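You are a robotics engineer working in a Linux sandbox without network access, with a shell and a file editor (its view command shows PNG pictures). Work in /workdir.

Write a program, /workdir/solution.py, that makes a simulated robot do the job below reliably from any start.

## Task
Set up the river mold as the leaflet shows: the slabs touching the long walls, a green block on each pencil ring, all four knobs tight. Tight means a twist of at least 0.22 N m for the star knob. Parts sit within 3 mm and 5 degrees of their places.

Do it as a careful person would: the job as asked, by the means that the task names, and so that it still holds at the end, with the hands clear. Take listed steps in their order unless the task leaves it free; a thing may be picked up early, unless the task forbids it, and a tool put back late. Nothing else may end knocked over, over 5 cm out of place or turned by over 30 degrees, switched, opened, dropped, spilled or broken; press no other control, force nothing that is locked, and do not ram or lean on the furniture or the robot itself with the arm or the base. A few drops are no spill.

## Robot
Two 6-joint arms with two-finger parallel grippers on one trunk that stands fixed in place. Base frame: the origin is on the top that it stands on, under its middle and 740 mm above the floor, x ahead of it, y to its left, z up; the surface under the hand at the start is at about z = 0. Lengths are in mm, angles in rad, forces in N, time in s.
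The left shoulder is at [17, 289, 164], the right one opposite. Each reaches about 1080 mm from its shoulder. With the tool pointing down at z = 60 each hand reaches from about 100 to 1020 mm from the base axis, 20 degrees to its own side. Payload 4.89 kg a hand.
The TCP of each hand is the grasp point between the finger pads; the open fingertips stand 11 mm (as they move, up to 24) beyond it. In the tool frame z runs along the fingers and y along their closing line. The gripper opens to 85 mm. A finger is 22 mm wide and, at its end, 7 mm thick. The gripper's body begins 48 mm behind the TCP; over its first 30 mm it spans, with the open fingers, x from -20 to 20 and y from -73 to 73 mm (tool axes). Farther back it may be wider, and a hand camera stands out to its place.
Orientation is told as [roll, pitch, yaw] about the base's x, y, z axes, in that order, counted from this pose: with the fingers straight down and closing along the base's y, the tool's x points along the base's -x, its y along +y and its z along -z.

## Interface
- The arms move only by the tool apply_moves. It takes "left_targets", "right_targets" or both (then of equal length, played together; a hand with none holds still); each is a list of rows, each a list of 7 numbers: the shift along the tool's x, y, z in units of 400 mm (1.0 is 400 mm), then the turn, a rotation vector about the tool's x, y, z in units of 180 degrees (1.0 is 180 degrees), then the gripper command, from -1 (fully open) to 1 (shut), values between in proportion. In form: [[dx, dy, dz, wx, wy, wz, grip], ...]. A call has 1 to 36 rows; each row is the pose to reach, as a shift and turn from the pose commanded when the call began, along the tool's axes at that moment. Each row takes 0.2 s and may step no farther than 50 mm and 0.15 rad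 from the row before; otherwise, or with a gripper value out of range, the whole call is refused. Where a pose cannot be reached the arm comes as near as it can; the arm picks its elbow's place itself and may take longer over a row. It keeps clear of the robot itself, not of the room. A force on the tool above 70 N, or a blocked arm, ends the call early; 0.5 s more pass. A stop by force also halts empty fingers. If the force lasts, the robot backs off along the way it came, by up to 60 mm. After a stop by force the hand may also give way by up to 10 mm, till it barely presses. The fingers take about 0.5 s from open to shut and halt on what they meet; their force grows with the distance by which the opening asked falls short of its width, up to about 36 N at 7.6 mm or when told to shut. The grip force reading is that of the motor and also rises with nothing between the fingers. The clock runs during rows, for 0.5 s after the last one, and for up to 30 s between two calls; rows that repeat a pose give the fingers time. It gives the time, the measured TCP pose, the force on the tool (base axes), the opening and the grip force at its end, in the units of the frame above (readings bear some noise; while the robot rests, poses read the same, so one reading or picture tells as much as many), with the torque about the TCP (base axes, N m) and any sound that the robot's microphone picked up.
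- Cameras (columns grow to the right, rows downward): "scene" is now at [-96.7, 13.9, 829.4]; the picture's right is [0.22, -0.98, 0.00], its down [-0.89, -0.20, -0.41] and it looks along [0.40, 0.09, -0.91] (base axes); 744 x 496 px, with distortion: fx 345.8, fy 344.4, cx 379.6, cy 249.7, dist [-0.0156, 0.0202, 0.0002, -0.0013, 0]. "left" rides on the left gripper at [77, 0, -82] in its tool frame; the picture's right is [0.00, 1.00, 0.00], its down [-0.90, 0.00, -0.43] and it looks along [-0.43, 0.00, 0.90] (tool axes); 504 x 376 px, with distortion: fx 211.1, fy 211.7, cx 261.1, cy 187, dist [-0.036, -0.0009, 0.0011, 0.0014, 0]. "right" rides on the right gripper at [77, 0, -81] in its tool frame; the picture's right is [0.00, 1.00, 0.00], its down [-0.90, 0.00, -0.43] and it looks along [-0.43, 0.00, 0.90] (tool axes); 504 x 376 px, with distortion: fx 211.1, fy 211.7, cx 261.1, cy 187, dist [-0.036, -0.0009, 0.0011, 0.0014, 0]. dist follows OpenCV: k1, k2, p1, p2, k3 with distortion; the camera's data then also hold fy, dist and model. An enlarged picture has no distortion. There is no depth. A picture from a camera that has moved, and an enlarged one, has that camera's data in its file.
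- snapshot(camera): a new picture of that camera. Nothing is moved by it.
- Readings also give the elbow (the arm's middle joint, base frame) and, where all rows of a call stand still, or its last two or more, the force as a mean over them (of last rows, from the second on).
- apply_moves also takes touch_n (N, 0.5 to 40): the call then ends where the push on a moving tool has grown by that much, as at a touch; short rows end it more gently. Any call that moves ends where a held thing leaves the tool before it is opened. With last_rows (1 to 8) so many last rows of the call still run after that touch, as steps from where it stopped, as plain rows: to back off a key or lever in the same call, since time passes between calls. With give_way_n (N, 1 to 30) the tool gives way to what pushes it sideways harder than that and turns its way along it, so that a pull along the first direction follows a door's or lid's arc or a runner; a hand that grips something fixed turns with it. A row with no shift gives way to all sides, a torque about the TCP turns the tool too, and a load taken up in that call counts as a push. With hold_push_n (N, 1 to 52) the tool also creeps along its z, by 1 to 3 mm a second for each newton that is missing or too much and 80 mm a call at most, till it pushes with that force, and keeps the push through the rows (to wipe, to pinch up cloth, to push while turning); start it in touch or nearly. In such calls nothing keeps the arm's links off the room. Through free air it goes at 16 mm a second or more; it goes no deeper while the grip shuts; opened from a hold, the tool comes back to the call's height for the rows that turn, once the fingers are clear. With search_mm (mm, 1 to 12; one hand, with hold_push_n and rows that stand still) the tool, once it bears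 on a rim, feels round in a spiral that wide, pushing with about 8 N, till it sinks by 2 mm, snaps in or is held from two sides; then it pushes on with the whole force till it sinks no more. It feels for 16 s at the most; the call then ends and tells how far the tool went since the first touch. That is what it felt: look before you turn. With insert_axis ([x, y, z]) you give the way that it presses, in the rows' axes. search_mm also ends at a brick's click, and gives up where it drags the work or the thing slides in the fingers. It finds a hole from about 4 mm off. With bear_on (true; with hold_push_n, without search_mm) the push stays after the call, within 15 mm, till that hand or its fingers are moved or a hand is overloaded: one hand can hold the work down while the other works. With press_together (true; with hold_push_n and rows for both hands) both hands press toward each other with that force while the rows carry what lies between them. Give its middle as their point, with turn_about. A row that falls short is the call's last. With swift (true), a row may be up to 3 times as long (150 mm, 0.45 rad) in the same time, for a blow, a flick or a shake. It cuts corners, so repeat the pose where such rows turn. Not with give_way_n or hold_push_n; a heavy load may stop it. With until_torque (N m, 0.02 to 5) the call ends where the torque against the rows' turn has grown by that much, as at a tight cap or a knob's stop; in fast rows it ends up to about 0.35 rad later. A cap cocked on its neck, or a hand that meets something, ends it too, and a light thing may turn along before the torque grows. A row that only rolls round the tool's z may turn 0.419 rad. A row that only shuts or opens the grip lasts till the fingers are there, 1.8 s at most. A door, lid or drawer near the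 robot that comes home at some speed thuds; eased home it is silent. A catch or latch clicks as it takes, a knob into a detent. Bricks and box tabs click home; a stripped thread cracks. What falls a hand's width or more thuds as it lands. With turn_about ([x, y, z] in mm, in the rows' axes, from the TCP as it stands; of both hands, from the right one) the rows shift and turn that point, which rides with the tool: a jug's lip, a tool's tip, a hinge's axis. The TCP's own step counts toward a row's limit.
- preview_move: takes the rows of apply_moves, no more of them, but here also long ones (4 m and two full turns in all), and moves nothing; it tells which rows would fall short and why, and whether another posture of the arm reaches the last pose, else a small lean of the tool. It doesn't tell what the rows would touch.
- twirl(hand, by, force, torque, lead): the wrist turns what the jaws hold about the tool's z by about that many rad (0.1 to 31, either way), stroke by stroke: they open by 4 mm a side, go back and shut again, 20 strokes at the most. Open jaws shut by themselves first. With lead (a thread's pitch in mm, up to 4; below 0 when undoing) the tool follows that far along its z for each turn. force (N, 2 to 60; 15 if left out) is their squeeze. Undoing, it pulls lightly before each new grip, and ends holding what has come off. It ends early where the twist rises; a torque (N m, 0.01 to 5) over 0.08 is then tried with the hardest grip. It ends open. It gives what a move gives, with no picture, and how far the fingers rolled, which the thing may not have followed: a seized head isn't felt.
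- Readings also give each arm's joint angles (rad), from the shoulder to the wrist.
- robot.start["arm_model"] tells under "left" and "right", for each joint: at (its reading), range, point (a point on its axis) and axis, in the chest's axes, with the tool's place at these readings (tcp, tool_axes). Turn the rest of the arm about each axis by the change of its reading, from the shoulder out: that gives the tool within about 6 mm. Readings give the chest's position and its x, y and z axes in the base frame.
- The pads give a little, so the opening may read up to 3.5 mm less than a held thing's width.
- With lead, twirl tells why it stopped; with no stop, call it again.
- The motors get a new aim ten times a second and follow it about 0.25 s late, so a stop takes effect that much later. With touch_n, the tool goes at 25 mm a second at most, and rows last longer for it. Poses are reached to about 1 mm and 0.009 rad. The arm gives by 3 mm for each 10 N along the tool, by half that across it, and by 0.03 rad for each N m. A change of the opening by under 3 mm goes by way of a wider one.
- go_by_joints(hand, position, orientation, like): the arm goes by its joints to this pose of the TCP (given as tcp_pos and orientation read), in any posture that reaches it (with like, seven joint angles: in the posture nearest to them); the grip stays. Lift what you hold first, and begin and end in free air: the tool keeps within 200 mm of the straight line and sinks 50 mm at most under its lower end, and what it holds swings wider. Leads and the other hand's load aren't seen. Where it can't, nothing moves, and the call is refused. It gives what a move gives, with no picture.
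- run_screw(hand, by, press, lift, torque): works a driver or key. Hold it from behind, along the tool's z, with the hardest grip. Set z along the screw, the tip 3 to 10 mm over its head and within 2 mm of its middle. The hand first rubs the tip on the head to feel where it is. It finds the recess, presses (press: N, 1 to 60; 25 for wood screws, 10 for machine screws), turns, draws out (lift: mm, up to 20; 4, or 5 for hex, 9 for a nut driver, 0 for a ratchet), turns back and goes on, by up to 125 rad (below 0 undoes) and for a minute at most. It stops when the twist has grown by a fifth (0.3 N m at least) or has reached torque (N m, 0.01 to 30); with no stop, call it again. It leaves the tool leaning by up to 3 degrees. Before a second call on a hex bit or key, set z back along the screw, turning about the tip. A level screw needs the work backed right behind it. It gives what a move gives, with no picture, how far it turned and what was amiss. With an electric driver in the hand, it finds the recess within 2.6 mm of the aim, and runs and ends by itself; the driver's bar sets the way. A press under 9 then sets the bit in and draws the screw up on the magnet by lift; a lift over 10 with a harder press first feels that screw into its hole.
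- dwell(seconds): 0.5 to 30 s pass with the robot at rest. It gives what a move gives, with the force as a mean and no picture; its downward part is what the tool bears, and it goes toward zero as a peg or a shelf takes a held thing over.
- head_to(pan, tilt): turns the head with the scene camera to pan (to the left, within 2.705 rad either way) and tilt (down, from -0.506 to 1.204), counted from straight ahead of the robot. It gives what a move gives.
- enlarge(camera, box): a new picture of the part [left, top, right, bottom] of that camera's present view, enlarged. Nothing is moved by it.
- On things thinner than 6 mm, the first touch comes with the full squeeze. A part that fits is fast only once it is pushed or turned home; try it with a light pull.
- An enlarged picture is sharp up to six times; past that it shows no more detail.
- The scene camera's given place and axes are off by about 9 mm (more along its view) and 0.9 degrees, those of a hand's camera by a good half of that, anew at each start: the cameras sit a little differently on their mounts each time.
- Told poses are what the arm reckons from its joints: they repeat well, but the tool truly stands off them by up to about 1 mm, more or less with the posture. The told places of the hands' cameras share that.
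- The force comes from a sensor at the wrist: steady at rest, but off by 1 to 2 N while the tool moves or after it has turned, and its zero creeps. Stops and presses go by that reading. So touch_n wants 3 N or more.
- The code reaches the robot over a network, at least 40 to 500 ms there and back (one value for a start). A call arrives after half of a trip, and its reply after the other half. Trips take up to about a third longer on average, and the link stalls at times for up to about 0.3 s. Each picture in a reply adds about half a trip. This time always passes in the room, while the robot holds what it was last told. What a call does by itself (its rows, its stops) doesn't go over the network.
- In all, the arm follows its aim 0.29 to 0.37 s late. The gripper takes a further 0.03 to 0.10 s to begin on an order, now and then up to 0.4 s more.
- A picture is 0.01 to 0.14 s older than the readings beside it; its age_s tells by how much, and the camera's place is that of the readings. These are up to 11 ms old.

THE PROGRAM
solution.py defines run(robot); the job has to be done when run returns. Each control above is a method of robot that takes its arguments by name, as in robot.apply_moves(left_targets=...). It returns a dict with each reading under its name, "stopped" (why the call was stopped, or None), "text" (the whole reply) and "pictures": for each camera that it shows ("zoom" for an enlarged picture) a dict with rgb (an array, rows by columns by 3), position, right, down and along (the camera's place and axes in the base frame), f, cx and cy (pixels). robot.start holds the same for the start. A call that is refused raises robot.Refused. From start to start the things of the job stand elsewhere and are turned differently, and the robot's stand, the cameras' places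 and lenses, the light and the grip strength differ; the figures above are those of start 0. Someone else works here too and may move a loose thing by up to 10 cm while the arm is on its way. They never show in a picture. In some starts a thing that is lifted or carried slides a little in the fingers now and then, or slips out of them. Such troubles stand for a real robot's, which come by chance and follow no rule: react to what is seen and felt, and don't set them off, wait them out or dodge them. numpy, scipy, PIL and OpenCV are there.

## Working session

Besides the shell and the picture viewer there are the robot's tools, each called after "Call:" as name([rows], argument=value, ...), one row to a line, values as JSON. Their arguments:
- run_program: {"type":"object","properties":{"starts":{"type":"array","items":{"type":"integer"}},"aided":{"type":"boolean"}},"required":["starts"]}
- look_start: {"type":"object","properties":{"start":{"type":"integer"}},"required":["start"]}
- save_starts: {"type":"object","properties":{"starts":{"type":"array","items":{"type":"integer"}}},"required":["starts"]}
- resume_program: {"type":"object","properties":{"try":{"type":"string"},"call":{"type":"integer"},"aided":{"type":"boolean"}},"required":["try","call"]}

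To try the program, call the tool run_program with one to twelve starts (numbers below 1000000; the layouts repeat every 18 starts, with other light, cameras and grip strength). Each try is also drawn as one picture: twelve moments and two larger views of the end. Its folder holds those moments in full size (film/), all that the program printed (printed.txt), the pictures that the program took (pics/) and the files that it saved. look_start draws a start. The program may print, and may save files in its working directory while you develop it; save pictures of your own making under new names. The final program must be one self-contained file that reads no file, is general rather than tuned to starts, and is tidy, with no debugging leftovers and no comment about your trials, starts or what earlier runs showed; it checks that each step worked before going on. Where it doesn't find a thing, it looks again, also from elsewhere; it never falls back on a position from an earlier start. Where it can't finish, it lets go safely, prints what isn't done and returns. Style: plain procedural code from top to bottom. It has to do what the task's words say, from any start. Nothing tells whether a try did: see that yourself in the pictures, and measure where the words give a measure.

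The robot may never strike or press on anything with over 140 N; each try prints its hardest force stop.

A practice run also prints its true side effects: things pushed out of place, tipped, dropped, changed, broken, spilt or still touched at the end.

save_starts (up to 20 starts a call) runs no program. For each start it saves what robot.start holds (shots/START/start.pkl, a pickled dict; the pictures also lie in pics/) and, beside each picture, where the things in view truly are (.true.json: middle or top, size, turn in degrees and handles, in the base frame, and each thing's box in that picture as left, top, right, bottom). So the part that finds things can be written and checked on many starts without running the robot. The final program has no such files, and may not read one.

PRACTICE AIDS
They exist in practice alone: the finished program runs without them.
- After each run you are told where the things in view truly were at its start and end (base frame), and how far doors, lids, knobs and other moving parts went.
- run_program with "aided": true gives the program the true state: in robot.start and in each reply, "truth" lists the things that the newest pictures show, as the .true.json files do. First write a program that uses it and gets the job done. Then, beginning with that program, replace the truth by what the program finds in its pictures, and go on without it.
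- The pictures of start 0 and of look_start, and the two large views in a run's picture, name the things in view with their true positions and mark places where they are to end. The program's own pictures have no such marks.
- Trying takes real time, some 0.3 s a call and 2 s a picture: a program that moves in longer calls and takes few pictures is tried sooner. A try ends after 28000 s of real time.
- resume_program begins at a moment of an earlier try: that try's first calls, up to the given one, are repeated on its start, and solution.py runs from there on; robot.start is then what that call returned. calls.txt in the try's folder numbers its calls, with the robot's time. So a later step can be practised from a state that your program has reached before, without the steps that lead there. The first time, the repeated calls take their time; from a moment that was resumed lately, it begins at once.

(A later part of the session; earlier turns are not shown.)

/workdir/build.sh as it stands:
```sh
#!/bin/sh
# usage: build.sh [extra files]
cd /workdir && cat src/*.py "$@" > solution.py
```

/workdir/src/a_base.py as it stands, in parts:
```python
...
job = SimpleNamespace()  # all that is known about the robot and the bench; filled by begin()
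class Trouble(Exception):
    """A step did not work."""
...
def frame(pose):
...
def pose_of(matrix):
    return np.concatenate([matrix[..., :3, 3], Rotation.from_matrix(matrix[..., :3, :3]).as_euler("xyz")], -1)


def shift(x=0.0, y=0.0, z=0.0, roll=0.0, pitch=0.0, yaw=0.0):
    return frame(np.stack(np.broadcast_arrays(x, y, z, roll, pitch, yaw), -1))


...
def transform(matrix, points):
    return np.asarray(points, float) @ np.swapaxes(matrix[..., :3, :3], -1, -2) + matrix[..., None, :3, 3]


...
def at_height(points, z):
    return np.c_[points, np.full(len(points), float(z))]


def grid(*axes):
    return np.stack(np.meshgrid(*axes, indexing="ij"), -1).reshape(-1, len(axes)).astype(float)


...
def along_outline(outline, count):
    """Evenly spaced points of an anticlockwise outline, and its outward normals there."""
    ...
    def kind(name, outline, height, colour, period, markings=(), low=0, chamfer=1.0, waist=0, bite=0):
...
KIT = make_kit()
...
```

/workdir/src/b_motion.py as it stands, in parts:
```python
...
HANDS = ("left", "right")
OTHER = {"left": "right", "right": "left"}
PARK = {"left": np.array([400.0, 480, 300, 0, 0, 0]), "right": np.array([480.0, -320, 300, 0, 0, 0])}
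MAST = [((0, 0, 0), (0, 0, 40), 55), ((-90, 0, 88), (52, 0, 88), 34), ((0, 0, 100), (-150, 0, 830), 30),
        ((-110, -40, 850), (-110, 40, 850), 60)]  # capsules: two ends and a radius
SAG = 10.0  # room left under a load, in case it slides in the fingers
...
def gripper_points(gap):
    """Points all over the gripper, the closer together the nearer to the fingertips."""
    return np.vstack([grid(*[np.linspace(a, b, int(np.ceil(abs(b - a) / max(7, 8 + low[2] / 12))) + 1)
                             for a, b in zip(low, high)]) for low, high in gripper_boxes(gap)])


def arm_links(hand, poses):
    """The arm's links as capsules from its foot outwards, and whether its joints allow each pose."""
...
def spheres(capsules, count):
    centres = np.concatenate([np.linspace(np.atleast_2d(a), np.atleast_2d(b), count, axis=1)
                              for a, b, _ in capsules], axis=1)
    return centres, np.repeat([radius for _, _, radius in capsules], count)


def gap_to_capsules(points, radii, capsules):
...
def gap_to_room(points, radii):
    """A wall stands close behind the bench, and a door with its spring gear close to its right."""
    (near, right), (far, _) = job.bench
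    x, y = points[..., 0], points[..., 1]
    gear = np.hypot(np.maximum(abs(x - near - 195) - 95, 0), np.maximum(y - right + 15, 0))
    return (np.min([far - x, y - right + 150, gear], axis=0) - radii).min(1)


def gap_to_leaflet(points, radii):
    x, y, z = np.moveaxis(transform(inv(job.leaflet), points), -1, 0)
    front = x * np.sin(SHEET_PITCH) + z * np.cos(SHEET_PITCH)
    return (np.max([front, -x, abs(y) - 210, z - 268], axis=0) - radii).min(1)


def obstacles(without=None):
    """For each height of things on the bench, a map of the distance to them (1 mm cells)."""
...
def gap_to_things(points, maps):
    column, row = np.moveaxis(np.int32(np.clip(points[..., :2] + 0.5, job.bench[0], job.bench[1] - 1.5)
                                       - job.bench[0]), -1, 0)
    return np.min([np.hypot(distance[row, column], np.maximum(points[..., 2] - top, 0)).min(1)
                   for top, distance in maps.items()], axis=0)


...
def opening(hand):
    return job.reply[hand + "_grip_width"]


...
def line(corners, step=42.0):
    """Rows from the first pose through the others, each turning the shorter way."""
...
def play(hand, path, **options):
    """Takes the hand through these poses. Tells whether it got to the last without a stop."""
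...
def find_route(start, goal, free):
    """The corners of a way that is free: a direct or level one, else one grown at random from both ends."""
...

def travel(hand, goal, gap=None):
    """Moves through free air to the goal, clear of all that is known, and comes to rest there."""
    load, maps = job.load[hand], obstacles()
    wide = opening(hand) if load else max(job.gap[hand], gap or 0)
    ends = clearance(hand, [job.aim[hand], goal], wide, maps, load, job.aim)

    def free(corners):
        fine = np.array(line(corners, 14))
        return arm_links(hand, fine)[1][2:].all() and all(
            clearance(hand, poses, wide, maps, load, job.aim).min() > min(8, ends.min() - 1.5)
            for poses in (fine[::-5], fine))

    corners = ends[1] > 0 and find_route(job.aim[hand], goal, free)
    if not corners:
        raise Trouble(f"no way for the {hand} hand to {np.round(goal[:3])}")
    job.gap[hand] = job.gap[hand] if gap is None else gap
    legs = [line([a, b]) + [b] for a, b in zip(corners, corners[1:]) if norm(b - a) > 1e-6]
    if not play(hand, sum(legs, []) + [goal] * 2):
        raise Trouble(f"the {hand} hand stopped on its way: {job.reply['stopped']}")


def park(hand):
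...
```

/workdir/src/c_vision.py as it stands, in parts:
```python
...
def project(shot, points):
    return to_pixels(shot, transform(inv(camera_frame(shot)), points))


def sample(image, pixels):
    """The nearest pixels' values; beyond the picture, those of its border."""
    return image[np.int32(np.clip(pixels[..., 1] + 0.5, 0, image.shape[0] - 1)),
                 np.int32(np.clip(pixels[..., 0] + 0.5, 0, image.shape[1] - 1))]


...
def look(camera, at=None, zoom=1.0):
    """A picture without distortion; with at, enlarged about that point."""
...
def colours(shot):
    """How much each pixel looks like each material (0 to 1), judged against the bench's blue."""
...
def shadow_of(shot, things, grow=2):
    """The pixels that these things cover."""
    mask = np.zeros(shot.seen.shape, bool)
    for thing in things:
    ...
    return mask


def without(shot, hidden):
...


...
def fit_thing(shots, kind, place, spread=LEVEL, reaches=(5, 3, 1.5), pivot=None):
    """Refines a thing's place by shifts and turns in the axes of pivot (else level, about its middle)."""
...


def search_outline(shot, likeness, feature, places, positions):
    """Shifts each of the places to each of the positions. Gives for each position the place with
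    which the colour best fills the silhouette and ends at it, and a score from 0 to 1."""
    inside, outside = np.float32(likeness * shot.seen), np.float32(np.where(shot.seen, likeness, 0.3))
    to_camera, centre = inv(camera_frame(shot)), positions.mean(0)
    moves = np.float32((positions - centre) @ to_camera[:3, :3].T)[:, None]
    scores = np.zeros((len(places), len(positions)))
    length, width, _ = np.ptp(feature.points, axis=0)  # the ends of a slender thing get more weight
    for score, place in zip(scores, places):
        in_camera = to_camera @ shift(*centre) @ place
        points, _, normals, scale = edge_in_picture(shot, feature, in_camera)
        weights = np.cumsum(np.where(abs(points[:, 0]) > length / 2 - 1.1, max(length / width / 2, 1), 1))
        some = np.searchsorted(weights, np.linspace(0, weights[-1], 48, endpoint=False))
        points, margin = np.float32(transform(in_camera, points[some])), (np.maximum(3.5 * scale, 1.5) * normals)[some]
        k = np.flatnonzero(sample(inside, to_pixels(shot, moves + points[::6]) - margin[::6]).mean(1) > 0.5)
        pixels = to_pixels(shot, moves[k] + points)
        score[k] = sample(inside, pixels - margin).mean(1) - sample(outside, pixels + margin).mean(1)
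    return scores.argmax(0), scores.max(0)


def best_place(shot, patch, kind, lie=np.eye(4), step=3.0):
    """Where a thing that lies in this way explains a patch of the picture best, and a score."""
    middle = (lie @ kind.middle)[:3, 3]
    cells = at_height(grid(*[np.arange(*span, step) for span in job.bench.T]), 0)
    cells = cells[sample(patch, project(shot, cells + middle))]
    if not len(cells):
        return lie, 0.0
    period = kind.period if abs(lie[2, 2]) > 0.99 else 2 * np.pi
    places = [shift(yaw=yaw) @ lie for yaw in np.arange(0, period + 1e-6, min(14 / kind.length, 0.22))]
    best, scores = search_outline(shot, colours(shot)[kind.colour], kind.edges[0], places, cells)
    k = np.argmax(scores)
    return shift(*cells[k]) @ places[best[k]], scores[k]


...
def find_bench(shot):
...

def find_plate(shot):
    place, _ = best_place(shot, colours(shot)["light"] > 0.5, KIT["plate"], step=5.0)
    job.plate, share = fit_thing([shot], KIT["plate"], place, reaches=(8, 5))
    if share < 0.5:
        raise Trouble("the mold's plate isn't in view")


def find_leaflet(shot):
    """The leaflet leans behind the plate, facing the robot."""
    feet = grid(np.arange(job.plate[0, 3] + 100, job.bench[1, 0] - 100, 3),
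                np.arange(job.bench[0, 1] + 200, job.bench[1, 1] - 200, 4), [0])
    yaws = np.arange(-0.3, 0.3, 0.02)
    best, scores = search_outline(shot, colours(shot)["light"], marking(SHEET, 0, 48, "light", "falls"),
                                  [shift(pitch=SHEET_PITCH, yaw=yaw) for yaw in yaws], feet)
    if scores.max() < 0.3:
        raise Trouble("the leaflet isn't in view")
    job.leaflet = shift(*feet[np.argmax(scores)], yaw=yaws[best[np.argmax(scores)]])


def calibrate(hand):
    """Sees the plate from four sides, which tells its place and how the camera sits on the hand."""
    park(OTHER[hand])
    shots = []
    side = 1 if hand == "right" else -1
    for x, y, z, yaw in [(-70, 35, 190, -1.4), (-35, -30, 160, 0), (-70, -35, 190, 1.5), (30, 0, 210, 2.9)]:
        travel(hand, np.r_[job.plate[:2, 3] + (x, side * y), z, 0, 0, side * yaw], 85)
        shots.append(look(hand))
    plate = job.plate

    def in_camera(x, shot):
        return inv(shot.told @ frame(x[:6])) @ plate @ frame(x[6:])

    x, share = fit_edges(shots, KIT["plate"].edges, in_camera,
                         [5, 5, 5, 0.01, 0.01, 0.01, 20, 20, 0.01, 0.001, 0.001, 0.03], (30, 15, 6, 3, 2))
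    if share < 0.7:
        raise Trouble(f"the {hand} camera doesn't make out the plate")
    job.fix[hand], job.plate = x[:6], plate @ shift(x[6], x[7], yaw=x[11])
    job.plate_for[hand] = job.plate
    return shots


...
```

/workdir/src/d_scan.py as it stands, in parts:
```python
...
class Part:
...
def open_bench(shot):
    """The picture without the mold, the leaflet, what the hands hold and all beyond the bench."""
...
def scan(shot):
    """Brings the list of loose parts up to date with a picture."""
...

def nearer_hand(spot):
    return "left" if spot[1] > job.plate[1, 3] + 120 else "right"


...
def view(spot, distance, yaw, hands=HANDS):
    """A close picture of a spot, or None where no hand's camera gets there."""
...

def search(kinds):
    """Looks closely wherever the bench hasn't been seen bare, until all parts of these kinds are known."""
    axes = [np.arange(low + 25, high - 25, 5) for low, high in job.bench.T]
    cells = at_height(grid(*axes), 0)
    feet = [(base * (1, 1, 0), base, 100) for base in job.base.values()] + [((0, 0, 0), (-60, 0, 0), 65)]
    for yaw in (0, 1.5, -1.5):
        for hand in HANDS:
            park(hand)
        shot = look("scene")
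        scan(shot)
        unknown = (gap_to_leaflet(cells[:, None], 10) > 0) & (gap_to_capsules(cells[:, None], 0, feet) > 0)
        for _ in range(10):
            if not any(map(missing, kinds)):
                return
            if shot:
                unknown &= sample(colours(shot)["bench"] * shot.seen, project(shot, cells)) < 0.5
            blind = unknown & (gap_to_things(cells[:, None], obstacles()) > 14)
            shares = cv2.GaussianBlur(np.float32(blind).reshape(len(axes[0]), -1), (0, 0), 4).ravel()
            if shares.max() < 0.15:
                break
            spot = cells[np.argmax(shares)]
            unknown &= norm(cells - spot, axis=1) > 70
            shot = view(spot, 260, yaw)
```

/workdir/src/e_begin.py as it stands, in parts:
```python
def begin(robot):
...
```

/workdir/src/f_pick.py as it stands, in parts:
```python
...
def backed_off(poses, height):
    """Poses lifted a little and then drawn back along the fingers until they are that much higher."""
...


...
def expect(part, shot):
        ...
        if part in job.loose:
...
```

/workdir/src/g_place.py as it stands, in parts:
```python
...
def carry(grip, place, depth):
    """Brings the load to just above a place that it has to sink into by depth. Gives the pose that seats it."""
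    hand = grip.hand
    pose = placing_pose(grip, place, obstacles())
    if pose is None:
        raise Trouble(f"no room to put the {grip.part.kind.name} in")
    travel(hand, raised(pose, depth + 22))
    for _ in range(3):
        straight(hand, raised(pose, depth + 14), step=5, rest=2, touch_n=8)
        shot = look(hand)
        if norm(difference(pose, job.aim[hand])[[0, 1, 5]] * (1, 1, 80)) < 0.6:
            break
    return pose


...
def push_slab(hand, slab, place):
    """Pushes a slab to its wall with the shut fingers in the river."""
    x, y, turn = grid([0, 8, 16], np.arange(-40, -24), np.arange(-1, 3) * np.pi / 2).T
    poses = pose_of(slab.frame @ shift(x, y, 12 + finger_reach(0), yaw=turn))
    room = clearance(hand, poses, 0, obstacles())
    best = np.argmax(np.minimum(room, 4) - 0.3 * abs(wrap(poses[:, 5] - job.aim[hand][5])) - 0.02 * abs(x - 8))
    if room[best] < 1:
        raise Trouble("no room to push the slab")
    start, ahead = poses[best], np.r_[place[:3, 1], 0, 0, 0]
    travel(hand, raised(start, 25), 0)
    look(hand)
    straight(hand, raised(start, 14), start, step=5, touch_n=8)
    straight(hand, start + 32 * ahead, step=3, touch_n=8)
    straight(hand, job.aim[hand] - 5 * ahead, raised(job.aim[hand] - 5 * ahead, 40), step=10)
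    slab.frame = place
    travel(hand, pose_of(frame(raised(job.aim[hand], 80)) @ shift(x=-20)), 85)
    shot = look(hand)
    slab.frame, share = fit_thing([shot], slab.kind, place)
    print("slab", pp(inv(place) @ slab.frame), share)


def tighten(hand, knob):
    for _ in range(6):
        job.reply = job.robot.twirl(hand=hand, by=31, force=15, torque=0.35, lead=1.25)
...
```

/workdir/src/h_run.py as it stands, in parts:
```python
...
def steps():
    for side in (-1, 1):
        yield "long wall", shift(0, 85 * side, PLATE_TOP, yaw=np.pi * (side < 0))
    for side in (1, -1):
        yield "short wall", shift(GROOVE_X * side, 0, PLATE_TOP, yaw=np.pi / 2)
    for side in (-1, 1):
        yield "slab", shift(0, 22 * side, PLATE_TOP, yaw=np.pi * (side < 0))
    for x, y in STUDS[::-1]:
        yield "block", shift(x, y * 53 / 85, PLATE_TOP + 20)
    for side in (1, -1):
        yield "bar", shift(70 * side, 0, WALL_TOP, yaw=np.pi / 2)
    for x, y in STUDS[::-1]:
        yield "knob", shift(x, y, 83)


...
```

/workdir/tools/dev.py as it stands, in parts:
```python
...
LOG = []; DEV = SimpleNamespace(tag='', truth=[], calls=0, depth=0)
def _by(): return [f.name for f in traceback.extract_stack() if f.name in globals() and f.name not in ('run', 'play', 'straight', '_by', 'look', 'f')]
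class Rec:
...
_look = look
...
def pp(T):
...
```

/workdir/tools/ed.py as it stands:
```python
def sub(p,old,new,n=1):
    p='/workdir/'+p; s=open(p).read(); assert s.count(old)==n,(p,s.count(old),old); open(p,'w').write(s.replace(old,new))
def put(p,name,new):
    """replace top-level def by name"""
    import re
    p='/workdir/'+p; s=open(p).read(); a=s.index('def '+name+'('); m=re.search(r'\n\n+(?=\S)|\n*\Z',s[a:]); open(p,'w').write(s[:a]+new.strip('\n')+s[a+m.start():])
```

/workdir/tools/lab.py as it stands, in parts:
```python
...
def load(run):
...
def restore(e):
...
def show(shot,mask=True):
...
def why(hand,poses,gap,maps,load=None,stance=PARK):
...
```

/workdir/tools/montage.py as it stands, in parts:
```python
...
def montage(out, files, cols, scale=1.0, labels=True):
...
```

View /workdir/tmp/m1.png

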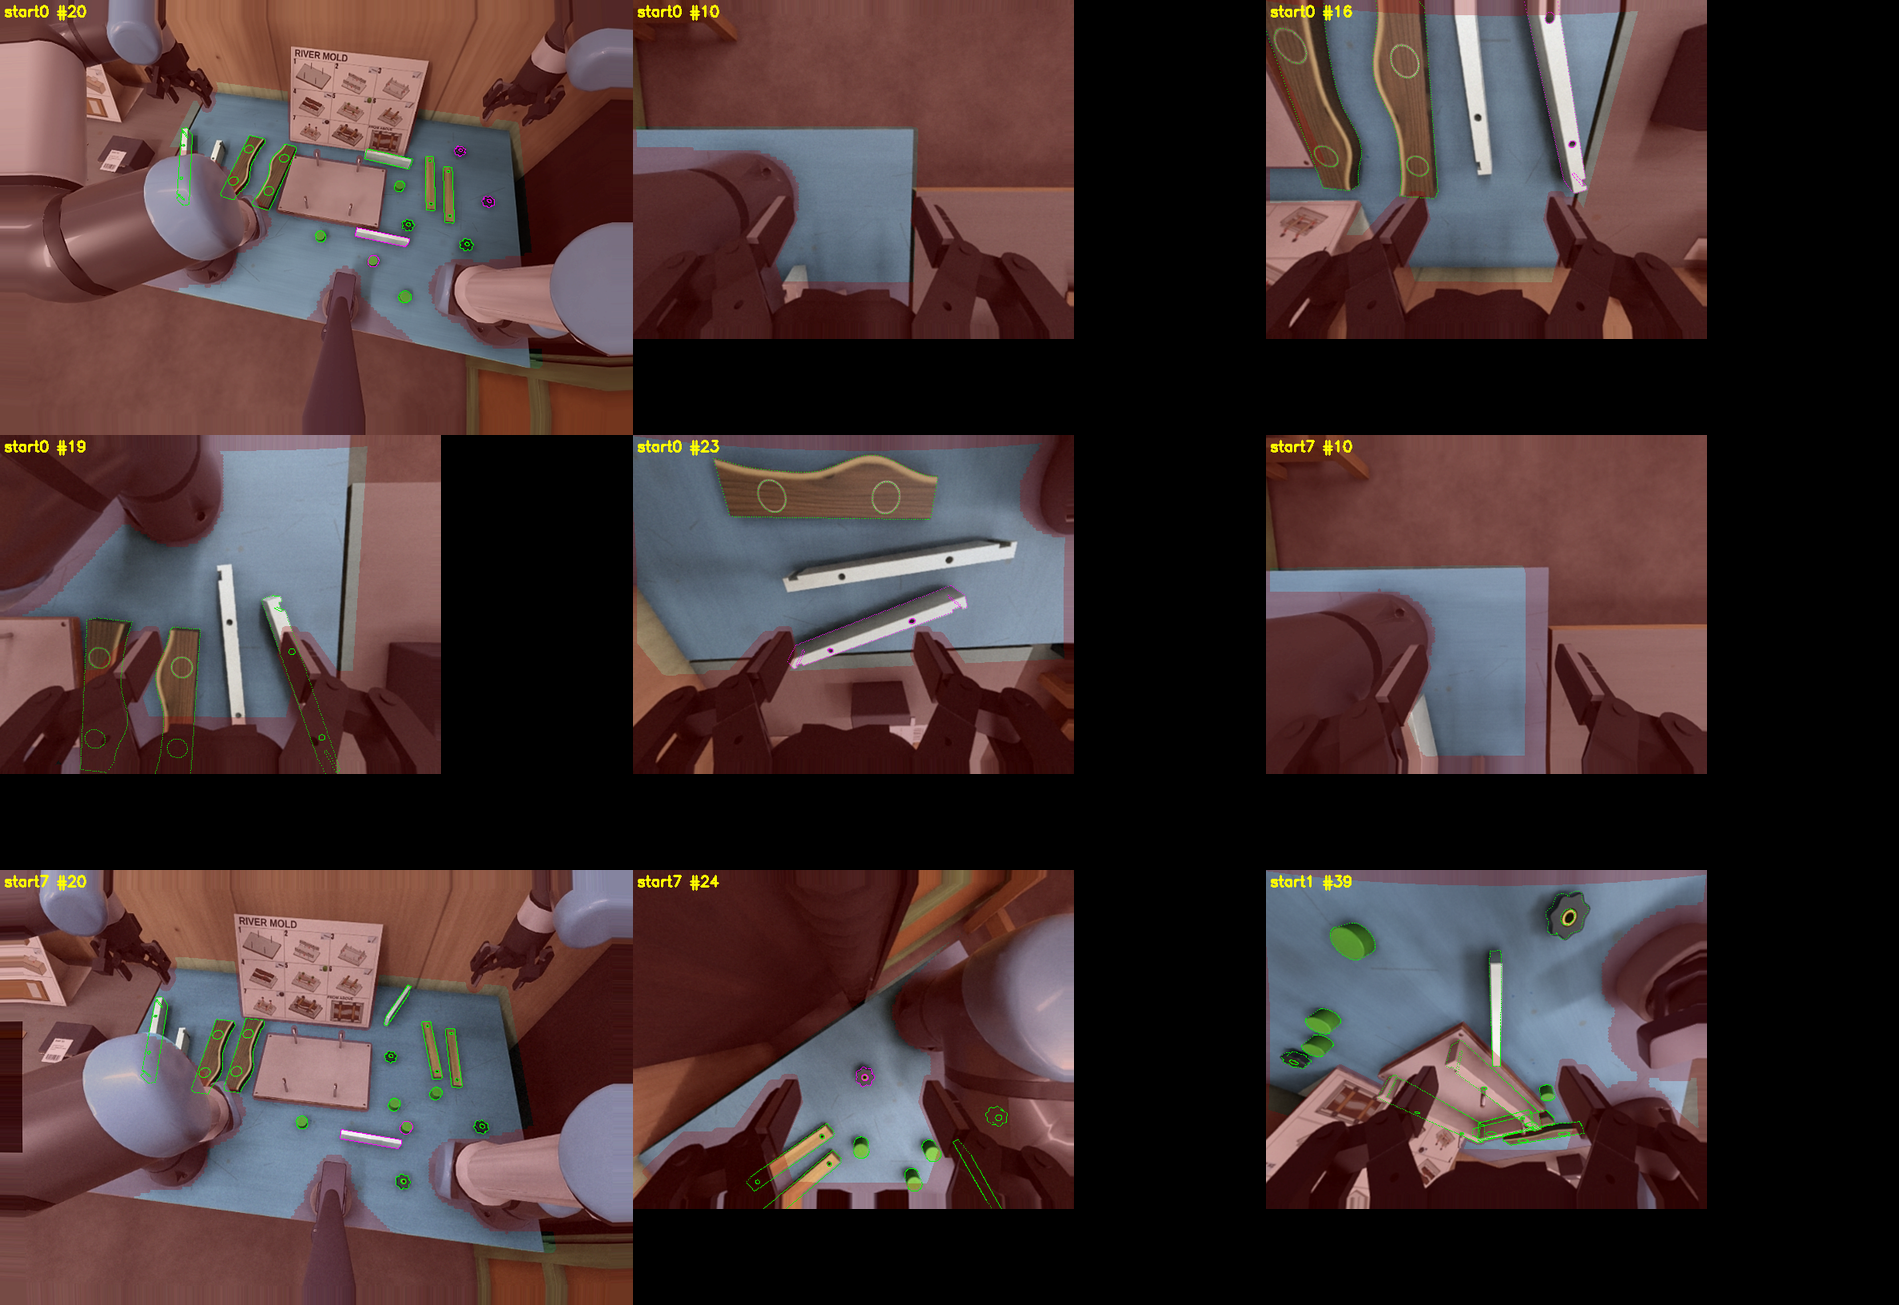

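```bash
cd /workdir && cat > tmp/t1.py <<'E'
from lab import *
class Fake:
    def __init__(s,d): s.start=d
    def snapshot(s,camera): return s.start
def shots():
    for s in range(18):
        d=pickle.load(open(f'shots/{s}/start.pkl','rb')); begin(Fake(d)); yield s,S._look('scene')
    for r in sys.argv[1:]: yield r,restore(load(r)[0])
for s,shot in shots():
    find_bench(shot); patch=colours(shot)["light"] > 0.5; out=[]
    for k in range(2):
        place, sc = best_place(shot, patch, KIT["plate"], step=5.0); pl, share = fit_thing([shot], KIT["plate"], place, reaches=(8, 5))
        out+=[pp(pl)[[0,1,5]].round(),round(sc,2),round(share,2)]; patch&=~shadow_of(shot,[Part(KIT['plate'],pl)])
    print(s,*out)
E
./py tmp/t1.py 012_start0 012_start7 010_start4
```

```text
0 [373.  82.  91.] 0.73 0.98 [696. 206.  15.] 0.4 0.46
1 [368.  86.  89.] 0.85 1.0 [694. -43. 171.] 0.41 0.57
2 [356.  94.  89.] 0.89 1.0 [650. -15. 173.] 0.42 0.56
3 [361.  95.  90.] 0.98 1.0 [684.  -6. 174.] 0.46 0.65
4 [679. -31. 171.] 0.48 0.55 [381.  95.  90.] 0.46 0.98
5 [385. 108.  90.] 0.79 1.0 [714.  34. 176.] 0.52 0.56
6 [367.  98.  91.] 0.75 1.0 [702.  48. 177.] 0.45 0.67
7 [377.  99.  90.] 0.48 0.81 [716.  42. 178.] 0.41 0.57
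8 [370.  81.  91.] 0.82 1.0 [665.  -5. 176.] 0.46 0.62
9 [359.  95.  90.] 0.83 1.0 [617. 222.  91.] 0.36 0.51
10 [379.  95.  90.] 0.72 0.99 [695.  60. 175.] 0.54 0.62
11 [363. 102.  90.] 0.68 1.0 [683.  13. 174.] 0.44 0.59
12 [363.  95.  90.] 0.85 1.0 [639. 168.  89.] 0.36 0.58
13 [374.  98.  89.] 0.74 1.0 [675. -59. 171.] 0.42 0.56
14 [350.  53.  90.] 0.74 1.0 [655.  15. 174.] 0.47 0.59
15 [381.  90.  90.] 0.48 0.57 [724. 187.  12.] 0.37 0.48
16 [372.  97.  89.] 0.85 1.0 [708. -32. 173.] 0.33 0.62
17 [346.  83.  90.] 0.88 0.96 [677.  42.  -2.] 0.5 0.6
012_start0 [373.  82.  91.] 0.81 1.0 [693. 206.  15.] 0.39 0.42
012_start7 [376.  99.  90.] 0.48 0.82 [715.  42. 177.] 0.41 0.56
010_start4 [381.  95.  90.] 0.48 0.98 [680. -31. 171.] 0.45 0.54
```

```bash
cd /workdir && ./py - <<'E'
from lab import *
ims=[]
for r in ('010_start4','012_start7','012_start15'):
    s=restore(load(r)[0]); c=colours(s); ims+=[show(s)[20:330,150:620],np.uint8(np.dstack([c['light'],c['white'],c['bench']])*255)[20:330,150:620]]
montage('tmp/m1.png',ims[::2]+ims[1::2],3,1)
E
```

```text
(no output)
```

View /workdir/tmp/m1.png

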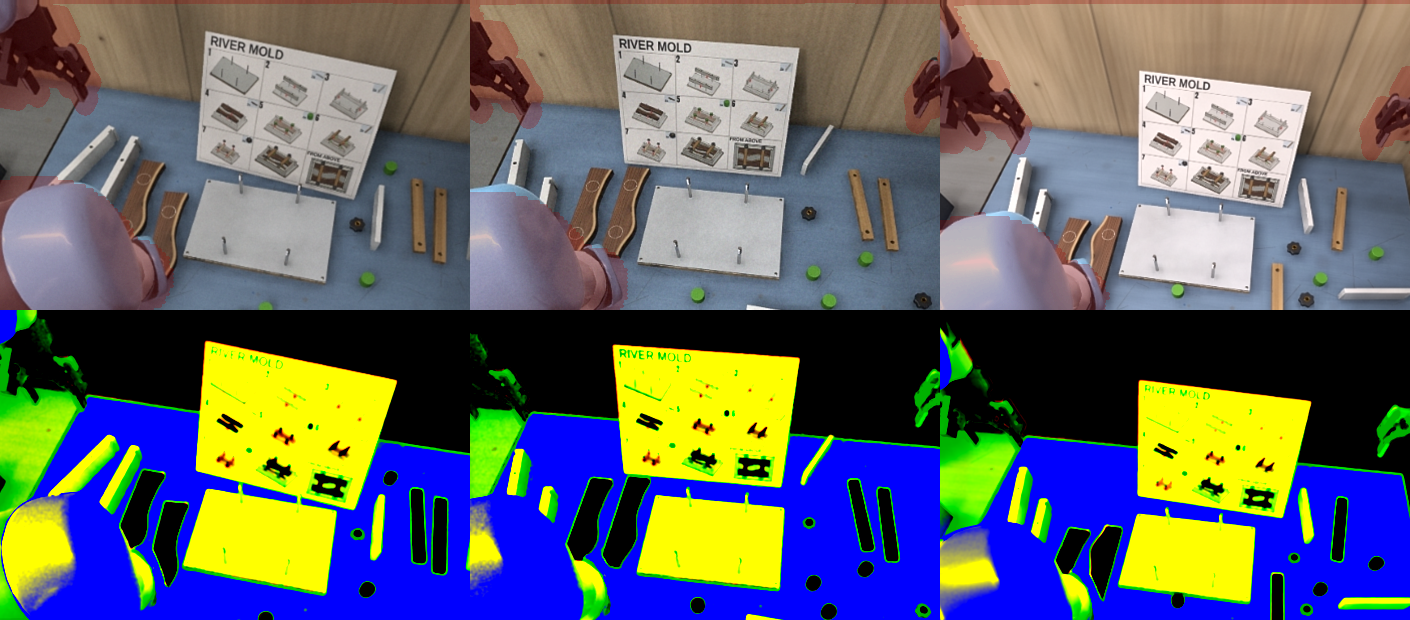

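```bash
cd /workdir && ./py - <<'E'
from lab import *
L=load('012_start15'); restore(L[-1]); p=min(job.loose,key=lambda p:norm(p.frame[:2,3]-(275,402))); job.loose.remove(p); p.held=inv(frame(job.aim['left']))@p.frame
print('start of the route that hit:',why('left',backed_off(job.aim['left'],26),47,obstacles(),p), why('left',[347.9,276.2,78.5,0,.15,-.62],47,obstacles(),p))
E
./py - <<'E'
from ed import *
V='src/c_vision.py'
sub(V,'def search_outline(shot, likeness, feature, places, positions):','def search_outline(shot, likeness, feature, places, positions, slack):')
sub(V,'''ends at it, and a score from 0 to 1."""''','''ends within slack (mm) of it, and a score up to 1."""''')
sub(V,'''        points, margin = np.float32(transform(in_camera, points[some])), (np.maximum(3.5 * scale, 1.5) * normals)[some]
''','''        points = np.float32(transform(in_camera, points[some]))
        margin = (np.maximum(slack * scale, 1.5) * normals)[some]
''')
sub(V,'kind.edges[0], places, cells)','kind.edges[0], places, cells, 1.2 * step)')
sub(V,'for yaw in yaws], feet)','for yaw in yaws], feet, 5)')
put(V,'find_plate','''
def find_plate(shot):
    job.plate, score = best_place(shot, colours(shot)["light"] > 0.5, KIT["plate"], step=7.0)
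    _, share = fit_thing([shot], KIT["plate"], job.plate, (20, 20, 20, 0.02, 0.02, 0.1), (12, 8, 5))
    if score + share < 1.3:
        raise Trouble("the mold's plate isn't in view")
''')
sub(V,'20, 20, 0.01, 0.001, 0.001, 0.03], (30, 15, 6, 3, 2))','20, 20, 0.01, 0.001, 0.001, 0.06], (30, 20, 12, 6, 3, 2))')
B='src/b_motion.py'
put(B,'clearance','''
def gaps_round(hand, poses, gap, maps, load, other):
    """The free room round arm, gripper and load at each pose: to the robot itself, with its other
    hand at the pose other, to the room, and to the things on the bench."""
    links, allowed = arm_links(hand, poses)
    rest = MAST + [(a, b, radius + 15) for a, b, radius in arm_links(OTHER[hand], other[None])[0]]
    rest.append((*transform(frame(other), [(0, 0, 40), (-20, 0, 80)]), 100))
    centres, radii = spheres(links[1:], 7)
    wrist = centres[:, 28:]
    gaps = np.min([(gap_to_capsules(centres, radii, rest) - 8, gap_to_capsules(wrist, 44, links[:3]) - 26),
                   (gap_to_room(centres, radii), gap_to_leaflet(centres, radii) - 10),
                   (gap_to_things(wrist, maps) - 55, wrist[..., 2].min(1) - 75)], axis=1)
    gaps[0, ~allowed] = -100
    k = np.flatnonzero(gaps.min(0) > -30)
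    bodies = [(gripper_points(gap), 16)]  # points, and how far the robot keeps them from its own arm
    if load is not None:
        rim = along_outline(load.kind.outline, 90)[0]
        bodies.append((np.vstack([transform(load.held, at_height(rim, z)) for z in (-SAG, load.kind.height)]), 0))
    for body, margin in bodies if len(k) else []:
        points = transform(frame(poses[k]), body)
        own = [(a[k], b[k], radius + margin) for a, b, radius in links[:5]]
        gaps[:, k] = np.minimum(gaps[:, k], [
            gap_to_capsules(points[:, ::3], 5, rest + own),
            np.minimum(gap_to_room(points, 0), gap_to_leaflet(points, 4)),
            gap_to_things(points, maps) * (points[..., 2].min(1) > 1.5)])
    return gaps


def clearance(hand, poses, gap, maps):
    """The free room at each pose with the other hand parked; 0 or less where it can't be taken."""
    return gaps_round(hand, np.atleast_2d(poses), gap, maps, None, PARK[OTHER[hand]]).min(0)
''')
put(B,'travel','''
def travel(hand, goal, gap=None):
    """Moves through free air to the goal, clear of all that is known, and comes to rest there."""
    load, maps, other = job.load[hand], obstacles(), job.aim[OTHER[hand]]
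    wide = opening(hand) if load else max(job.gap[hand], gap or 0)
    ends = gaps_round(hand, np.array([job.aim[hand], goal]), wide, maps, load, other)
    needed = np.clip(ends.min(1) - 2, (-25, -25, 0.5), 8)  # the way need be no wider than its ends

    def free(corners):
        fine = np.array(line(corners, 14))
        return arm_links(hand, fine)[1].all() and all(
            (gaps_round(hand, poses, wide, maps, load, other).min(1) > needed).all() for poses in (fine[::-5], fine))

    corners = ends[:, 1].min() > -2 and find_route(job.aim[hand], goal, free)
    if not corners:
        raise Trouble(f"no way for the {hand} hand to {np.round(goal[:3])}")
    job.gap[hand] = job.gap[hand] if gap is None else gap
    legs = [line([a, b]) + [b] for a, b in zip(corners, corners[1:]) if norm(b - a) > 1e-6]
    if not play(hand, sum(legs, []) + [goal] * 2):
        raise Trouble(f"the {hand} hand stopped on its way: {job.reply['stopped']}")
''')
put('src/d_scan.py','search','''
def search(kinds):
    """Looks closely wherever the bench hasn't been seen bare, until all parts of these kinds are known."""
    axes = [np.arange(low + 25, high - 25, 5) for low, high in job.bench.T]
    cells = at_height(grid(*axes), 0)
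    feet = [(base * (1, 1, 0), base, 100) for base in job.base.values()] + [((0, 0, 0), (-60, 0, 0), 65)]
    for yaw in (0, 1.5, -1.5):
        doubt = 0.4 * (gap_to_leaflet(cells[:, None], 10) > 0) * (gap_to_capsules(cells[:, None], 0, feet) > 0)
        shots = [survey(hand) for hand in HANDS]
        for _ in range(10):
            for shot in filter(None, shots + [survey("scene")]):
                pixels, shot = project(shot, cells), without(open_bench(shot), shadow_of(shot, job.loose, 3))
                seen = sample(shot.seen, pixels) & (doubt > 0)
                doubt[seen] = sample(colours(shot)["bench"], pixels[seen]) < 0.5
            if not any(map(missing, kinds)):
                return
            blind = (doubt * (gap_to_things(cells[:, None], obstacles()) > 12)).reshape(len(axes[0]), -1)
            shares = (cv2.GaussianBlur(blind, (0, 0), 4) + 3 * cv2.GaussianBlur(blind, (0, 0), 14)).ravel()
            if shares.max() < 0.1:
                break
            spot = cells[np.argmax(shares)]
            doubt[norm(cells - spot, axis=1) < 60] = 0
            shots = [view(spot, 280, yaw)]
''')
sub('src/d_scan.py','''    shot = look(hand)
    scan(shot)
    return shot
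''','''    return survey(hand)
''')
sub('src/d_scan.py','''def nearer_hand(''','''def survey(camera):
    shot = look(camera)
    scan(shot)
    return shot


def nearer_hand(''')
sub('src/f_pick.py','''        shot = look(hand)
        scan(shot)
        expect(part, shot)
''','''        expect(part, survey(hand))
''')
G='src/g_place.py'
sub(G,'grid([0, 8, 16], np.arange(-40, -24), np.arange(-1, 3) * np.pi / 2)','grid([0, 6], np.arange(-40, -27), np.arange(-1, 3) * np.pi / 2 + 0.22)')
sub(G,' - 0.02 * abs(x - 8)','')
sub(G,'step=3, touch_n=8','step=3, touch_n=14')
sub(G,'''    print("slab", pp(inv(place) @ slab.frame), share)
''','''    print("slab", pp(inv(place) @ slab.frame), share)
    travel(hand, pose_of(place @ shift(0, 28, 130, yaw=0 if place[1, 0] < 0 else np.pi) @ shift(x=-20)), 85)
    for x in (-110, 110):
        look(hand, transform(place, [(x, 31, 20)])[0], 5)
''')
sub('src/h_run.py','22 * side','24.5 * side')
sub('tmp/t1.py','step=5.0); pl, share = fit_thing([shot], KIT["plate"], place, reaches=(8, 5))','step=7.0); pl, share = fit_thing([shot], KIT["plate"], place, (20, 20, 20, 0.02, 0.02, 0.1), (12, 8, 5)); pl=place')
sub('tmp/t7.py','22*s','24.5*s'); sub('tmp/t7.py','21.5','19')
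sub('tools/dev.py',"'look', 'f')","'look', 'f', 'survey')")
E
./build.sh tools/dev.py; ./py tmp/t1.py 012_start0 012_start7 010_start4 | tr '\n' ';';  (./py tmp/t7.py 0 1 2 3 8 7 > tmp/o1 2>&1 &  ./py tmp/t7.py 9 10 12 13 15 > tmp/o2 2>&1; wait); cat tmp/o1 tmp/o2 | grep -v look | sed "s/array//g; s/'//g; s/^\([0-9]\)/#\1/; s/  */ /g" | tr -d '\n' | tr '#' '\n'
```

```text
start of the route that hit: [('gown', -2.0)] [('things', 0.0)]
0 [370.  79.  91.] 0.96 1.0 [699. 212.  12.] 0.5 0.48;1 [368.  87.  91.] 0.96 1.0 [697. -46. 174.] 0.54 0.58;2 [357.  93.  88.] 0.94 1.0 [651. -12. 172.] 0.56 0.58;3 [357.  98.  91.] 0.99 1.0 [679.  -7. 174.] 0.54 0.66;4 [378.  94.  91.] 0.95 1.0 [679. -32. 172.] 0.55 0.55;5 [381. 109.  91.] 0.96 1.0 [710.  39. 177.] 0.55 0.62;6 [366. 102.  91.] 0.98 1.0 [702.  46. 177.] 0.51 0.7;7 [377.  98.  91.] 0.92 1.0 [713.  42. 179.] 0.54 0.59;8 [371.  78.  91.] 0.98 0.99 [665.  -6. 177.] 0.52 0.64;9 [356.  92.  91.] 0.96 1.0 [615.  92.  88.] 0.46 0.63;10 [380.  91.  88.] 0.97 1.0 [695.  63. 174.] 0.55 0.62;11 [358. 102.  91.] 0.97 1.0 [680.  11. 177.] 0.54 0.62;12 [357.  98.  91.] 0.94 1.0 [644. 294.  91.] 0.42 0.52;13 [374.  95.  88.] 0.97 1.0 [682. 200.  10.] 0.5 0.43;14 [343.  49.  91.] 0.95 1.0 [651.  14. 177.] 0.56 0.62;15 [379.  84.  91.] 0.93 1.0 [715. 189.  10.] 0.46 0.52;16 [367.  97.  88.] 0.97 1.0 [654.  34.  86.] 0.46 0.6;17 [344.  80.  91.] 0.98 1.0 [617. 101.  91.] 0.57 0.6;012_start0 [372.  79.  93.] 0.98 1.0 [694. -40. 172.] 0.46 0.5;012_start7 [377.  98.  91.] 0.95 1.0 [713.  42.   0.] 0.54 0.6;010_start4 [380.  94.  91.] 0.98 1.0 [681. -32. 172.] 0.52 0.55;
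0 20 614 (final, slab, 6, ([ 28. , 7.86, 31.99, 0. , 0. , 180. ]), 8)
1 21 605 (bar, right, ([ 436., -441.]), pitch, 26, yaw, 4, 5) (knob, right, ([ 89., -123.]), pitch, 26, yaw, -25, -2)
2 20 613 (RELOC, slab, 10, ([77.15, 6.57, 26.29, 0. , 25.78, 0. ]), 6) (slab, left, ([231., 302.]), pitch, 26, yaw, 17, 77)
3 19 608 (bar, right, ([ 206., -318.]), pitch, 43, yaw, -6, -28)
8 19 634 (block, right, ([ 221., -447.]), pitch, 26, yaw, 37, -5)
7 19 539 (knob, right, ([ 64., -283.]), pitch, 52, yaw, 65, 6)
9 19 609 (block, right, ([ 58., -270.]), pitch, 52, yaw, 62, -8)
10 18 579 (block, right, ([ 143., -287.]), pitch, 26, yaw, 93, 0) (knob, right, ([ 54., -217.]), pitch, 43, yaw, 28, 3)
12 19 640 (final, slab, 10, ([-18.13, 1.83, 24.5 , 0. , 8.59, 180. ]), 4) (knob, right, ([ 254., -428.]), pitch, 26, yaw, 40, 2) (knob, right, ([ 48., -129.]), pitch, 26, yaw, 45, 4) (knob, right, ([ 26., -218.]), pitch, 43, yaw, 53, -8)
13 20 628 (knob, right, ([ 95., -259.]), pitch, 26, yaw, 87, -4)
15 16 510 (knob, right, ([ 175., -331.]), pitch, 34, yaw, 68, 2)
```

```bash
cd /workdir && ./py - <<'E'
from ed import *
B='src/b_motion.py'
sub(B,'''    ends = gaps_round(hand, np.array([job.aim[hand], goal]), wide, maps, load, other)
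    needed = np.clip(ends.min(1) - 2, (-25, -25, 0.5), 8)  # the way need be no wider than its ends

    def free(corners):
        fine = np.array(line(corners, 14))
        return arm_links(hand, fine)[1].all() and all(
            (gaps_round(hand, poses, wide, maps, load, other).min(1) > needed).all() for poses in (fine[::-5], fine))

    corners = ends[:, 1].min() > -2 and''','''    ends = np.array([job.aim[hand], goal])
    at_ends = gaps_round(hand, ends, wide, maps, load, other)

    def roomy(poses):
        """Near its ends the way need be no wider than they are."""
        needed = (at_ends[:, :, None] - 2 + 0.1 * norm((poses - ends[:, None])[..., :2], axis=2)).min(1)
        return (gaps_round(hand, poses, wide, maps, load, other) > np.clip(needed, [[-25], [-25], [0.5]], 8)).all()

    def free(corners):
        fine = np.array(line(corners, 14))
        return arm_links(hand, fine)[1].all() and roomy(fine[::-5]) and roomy(fine)

    corners = at_ends[:, 1].min() > -2 and''')
sub('src/h_run.py','y=21.5','y=19')
E
./build.sh tools/dev.py;  (./py tmp/t7.py 2 3 7 > tmp/o1 2>&1 &  ./py tmp/t7.py 9 12 15 > tmp/o2 2>&1; wait); cat tmp/o1 tmp/o2 | grep -i "trouble\|error\|NOGRIP"
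```

```text
(no output)
```

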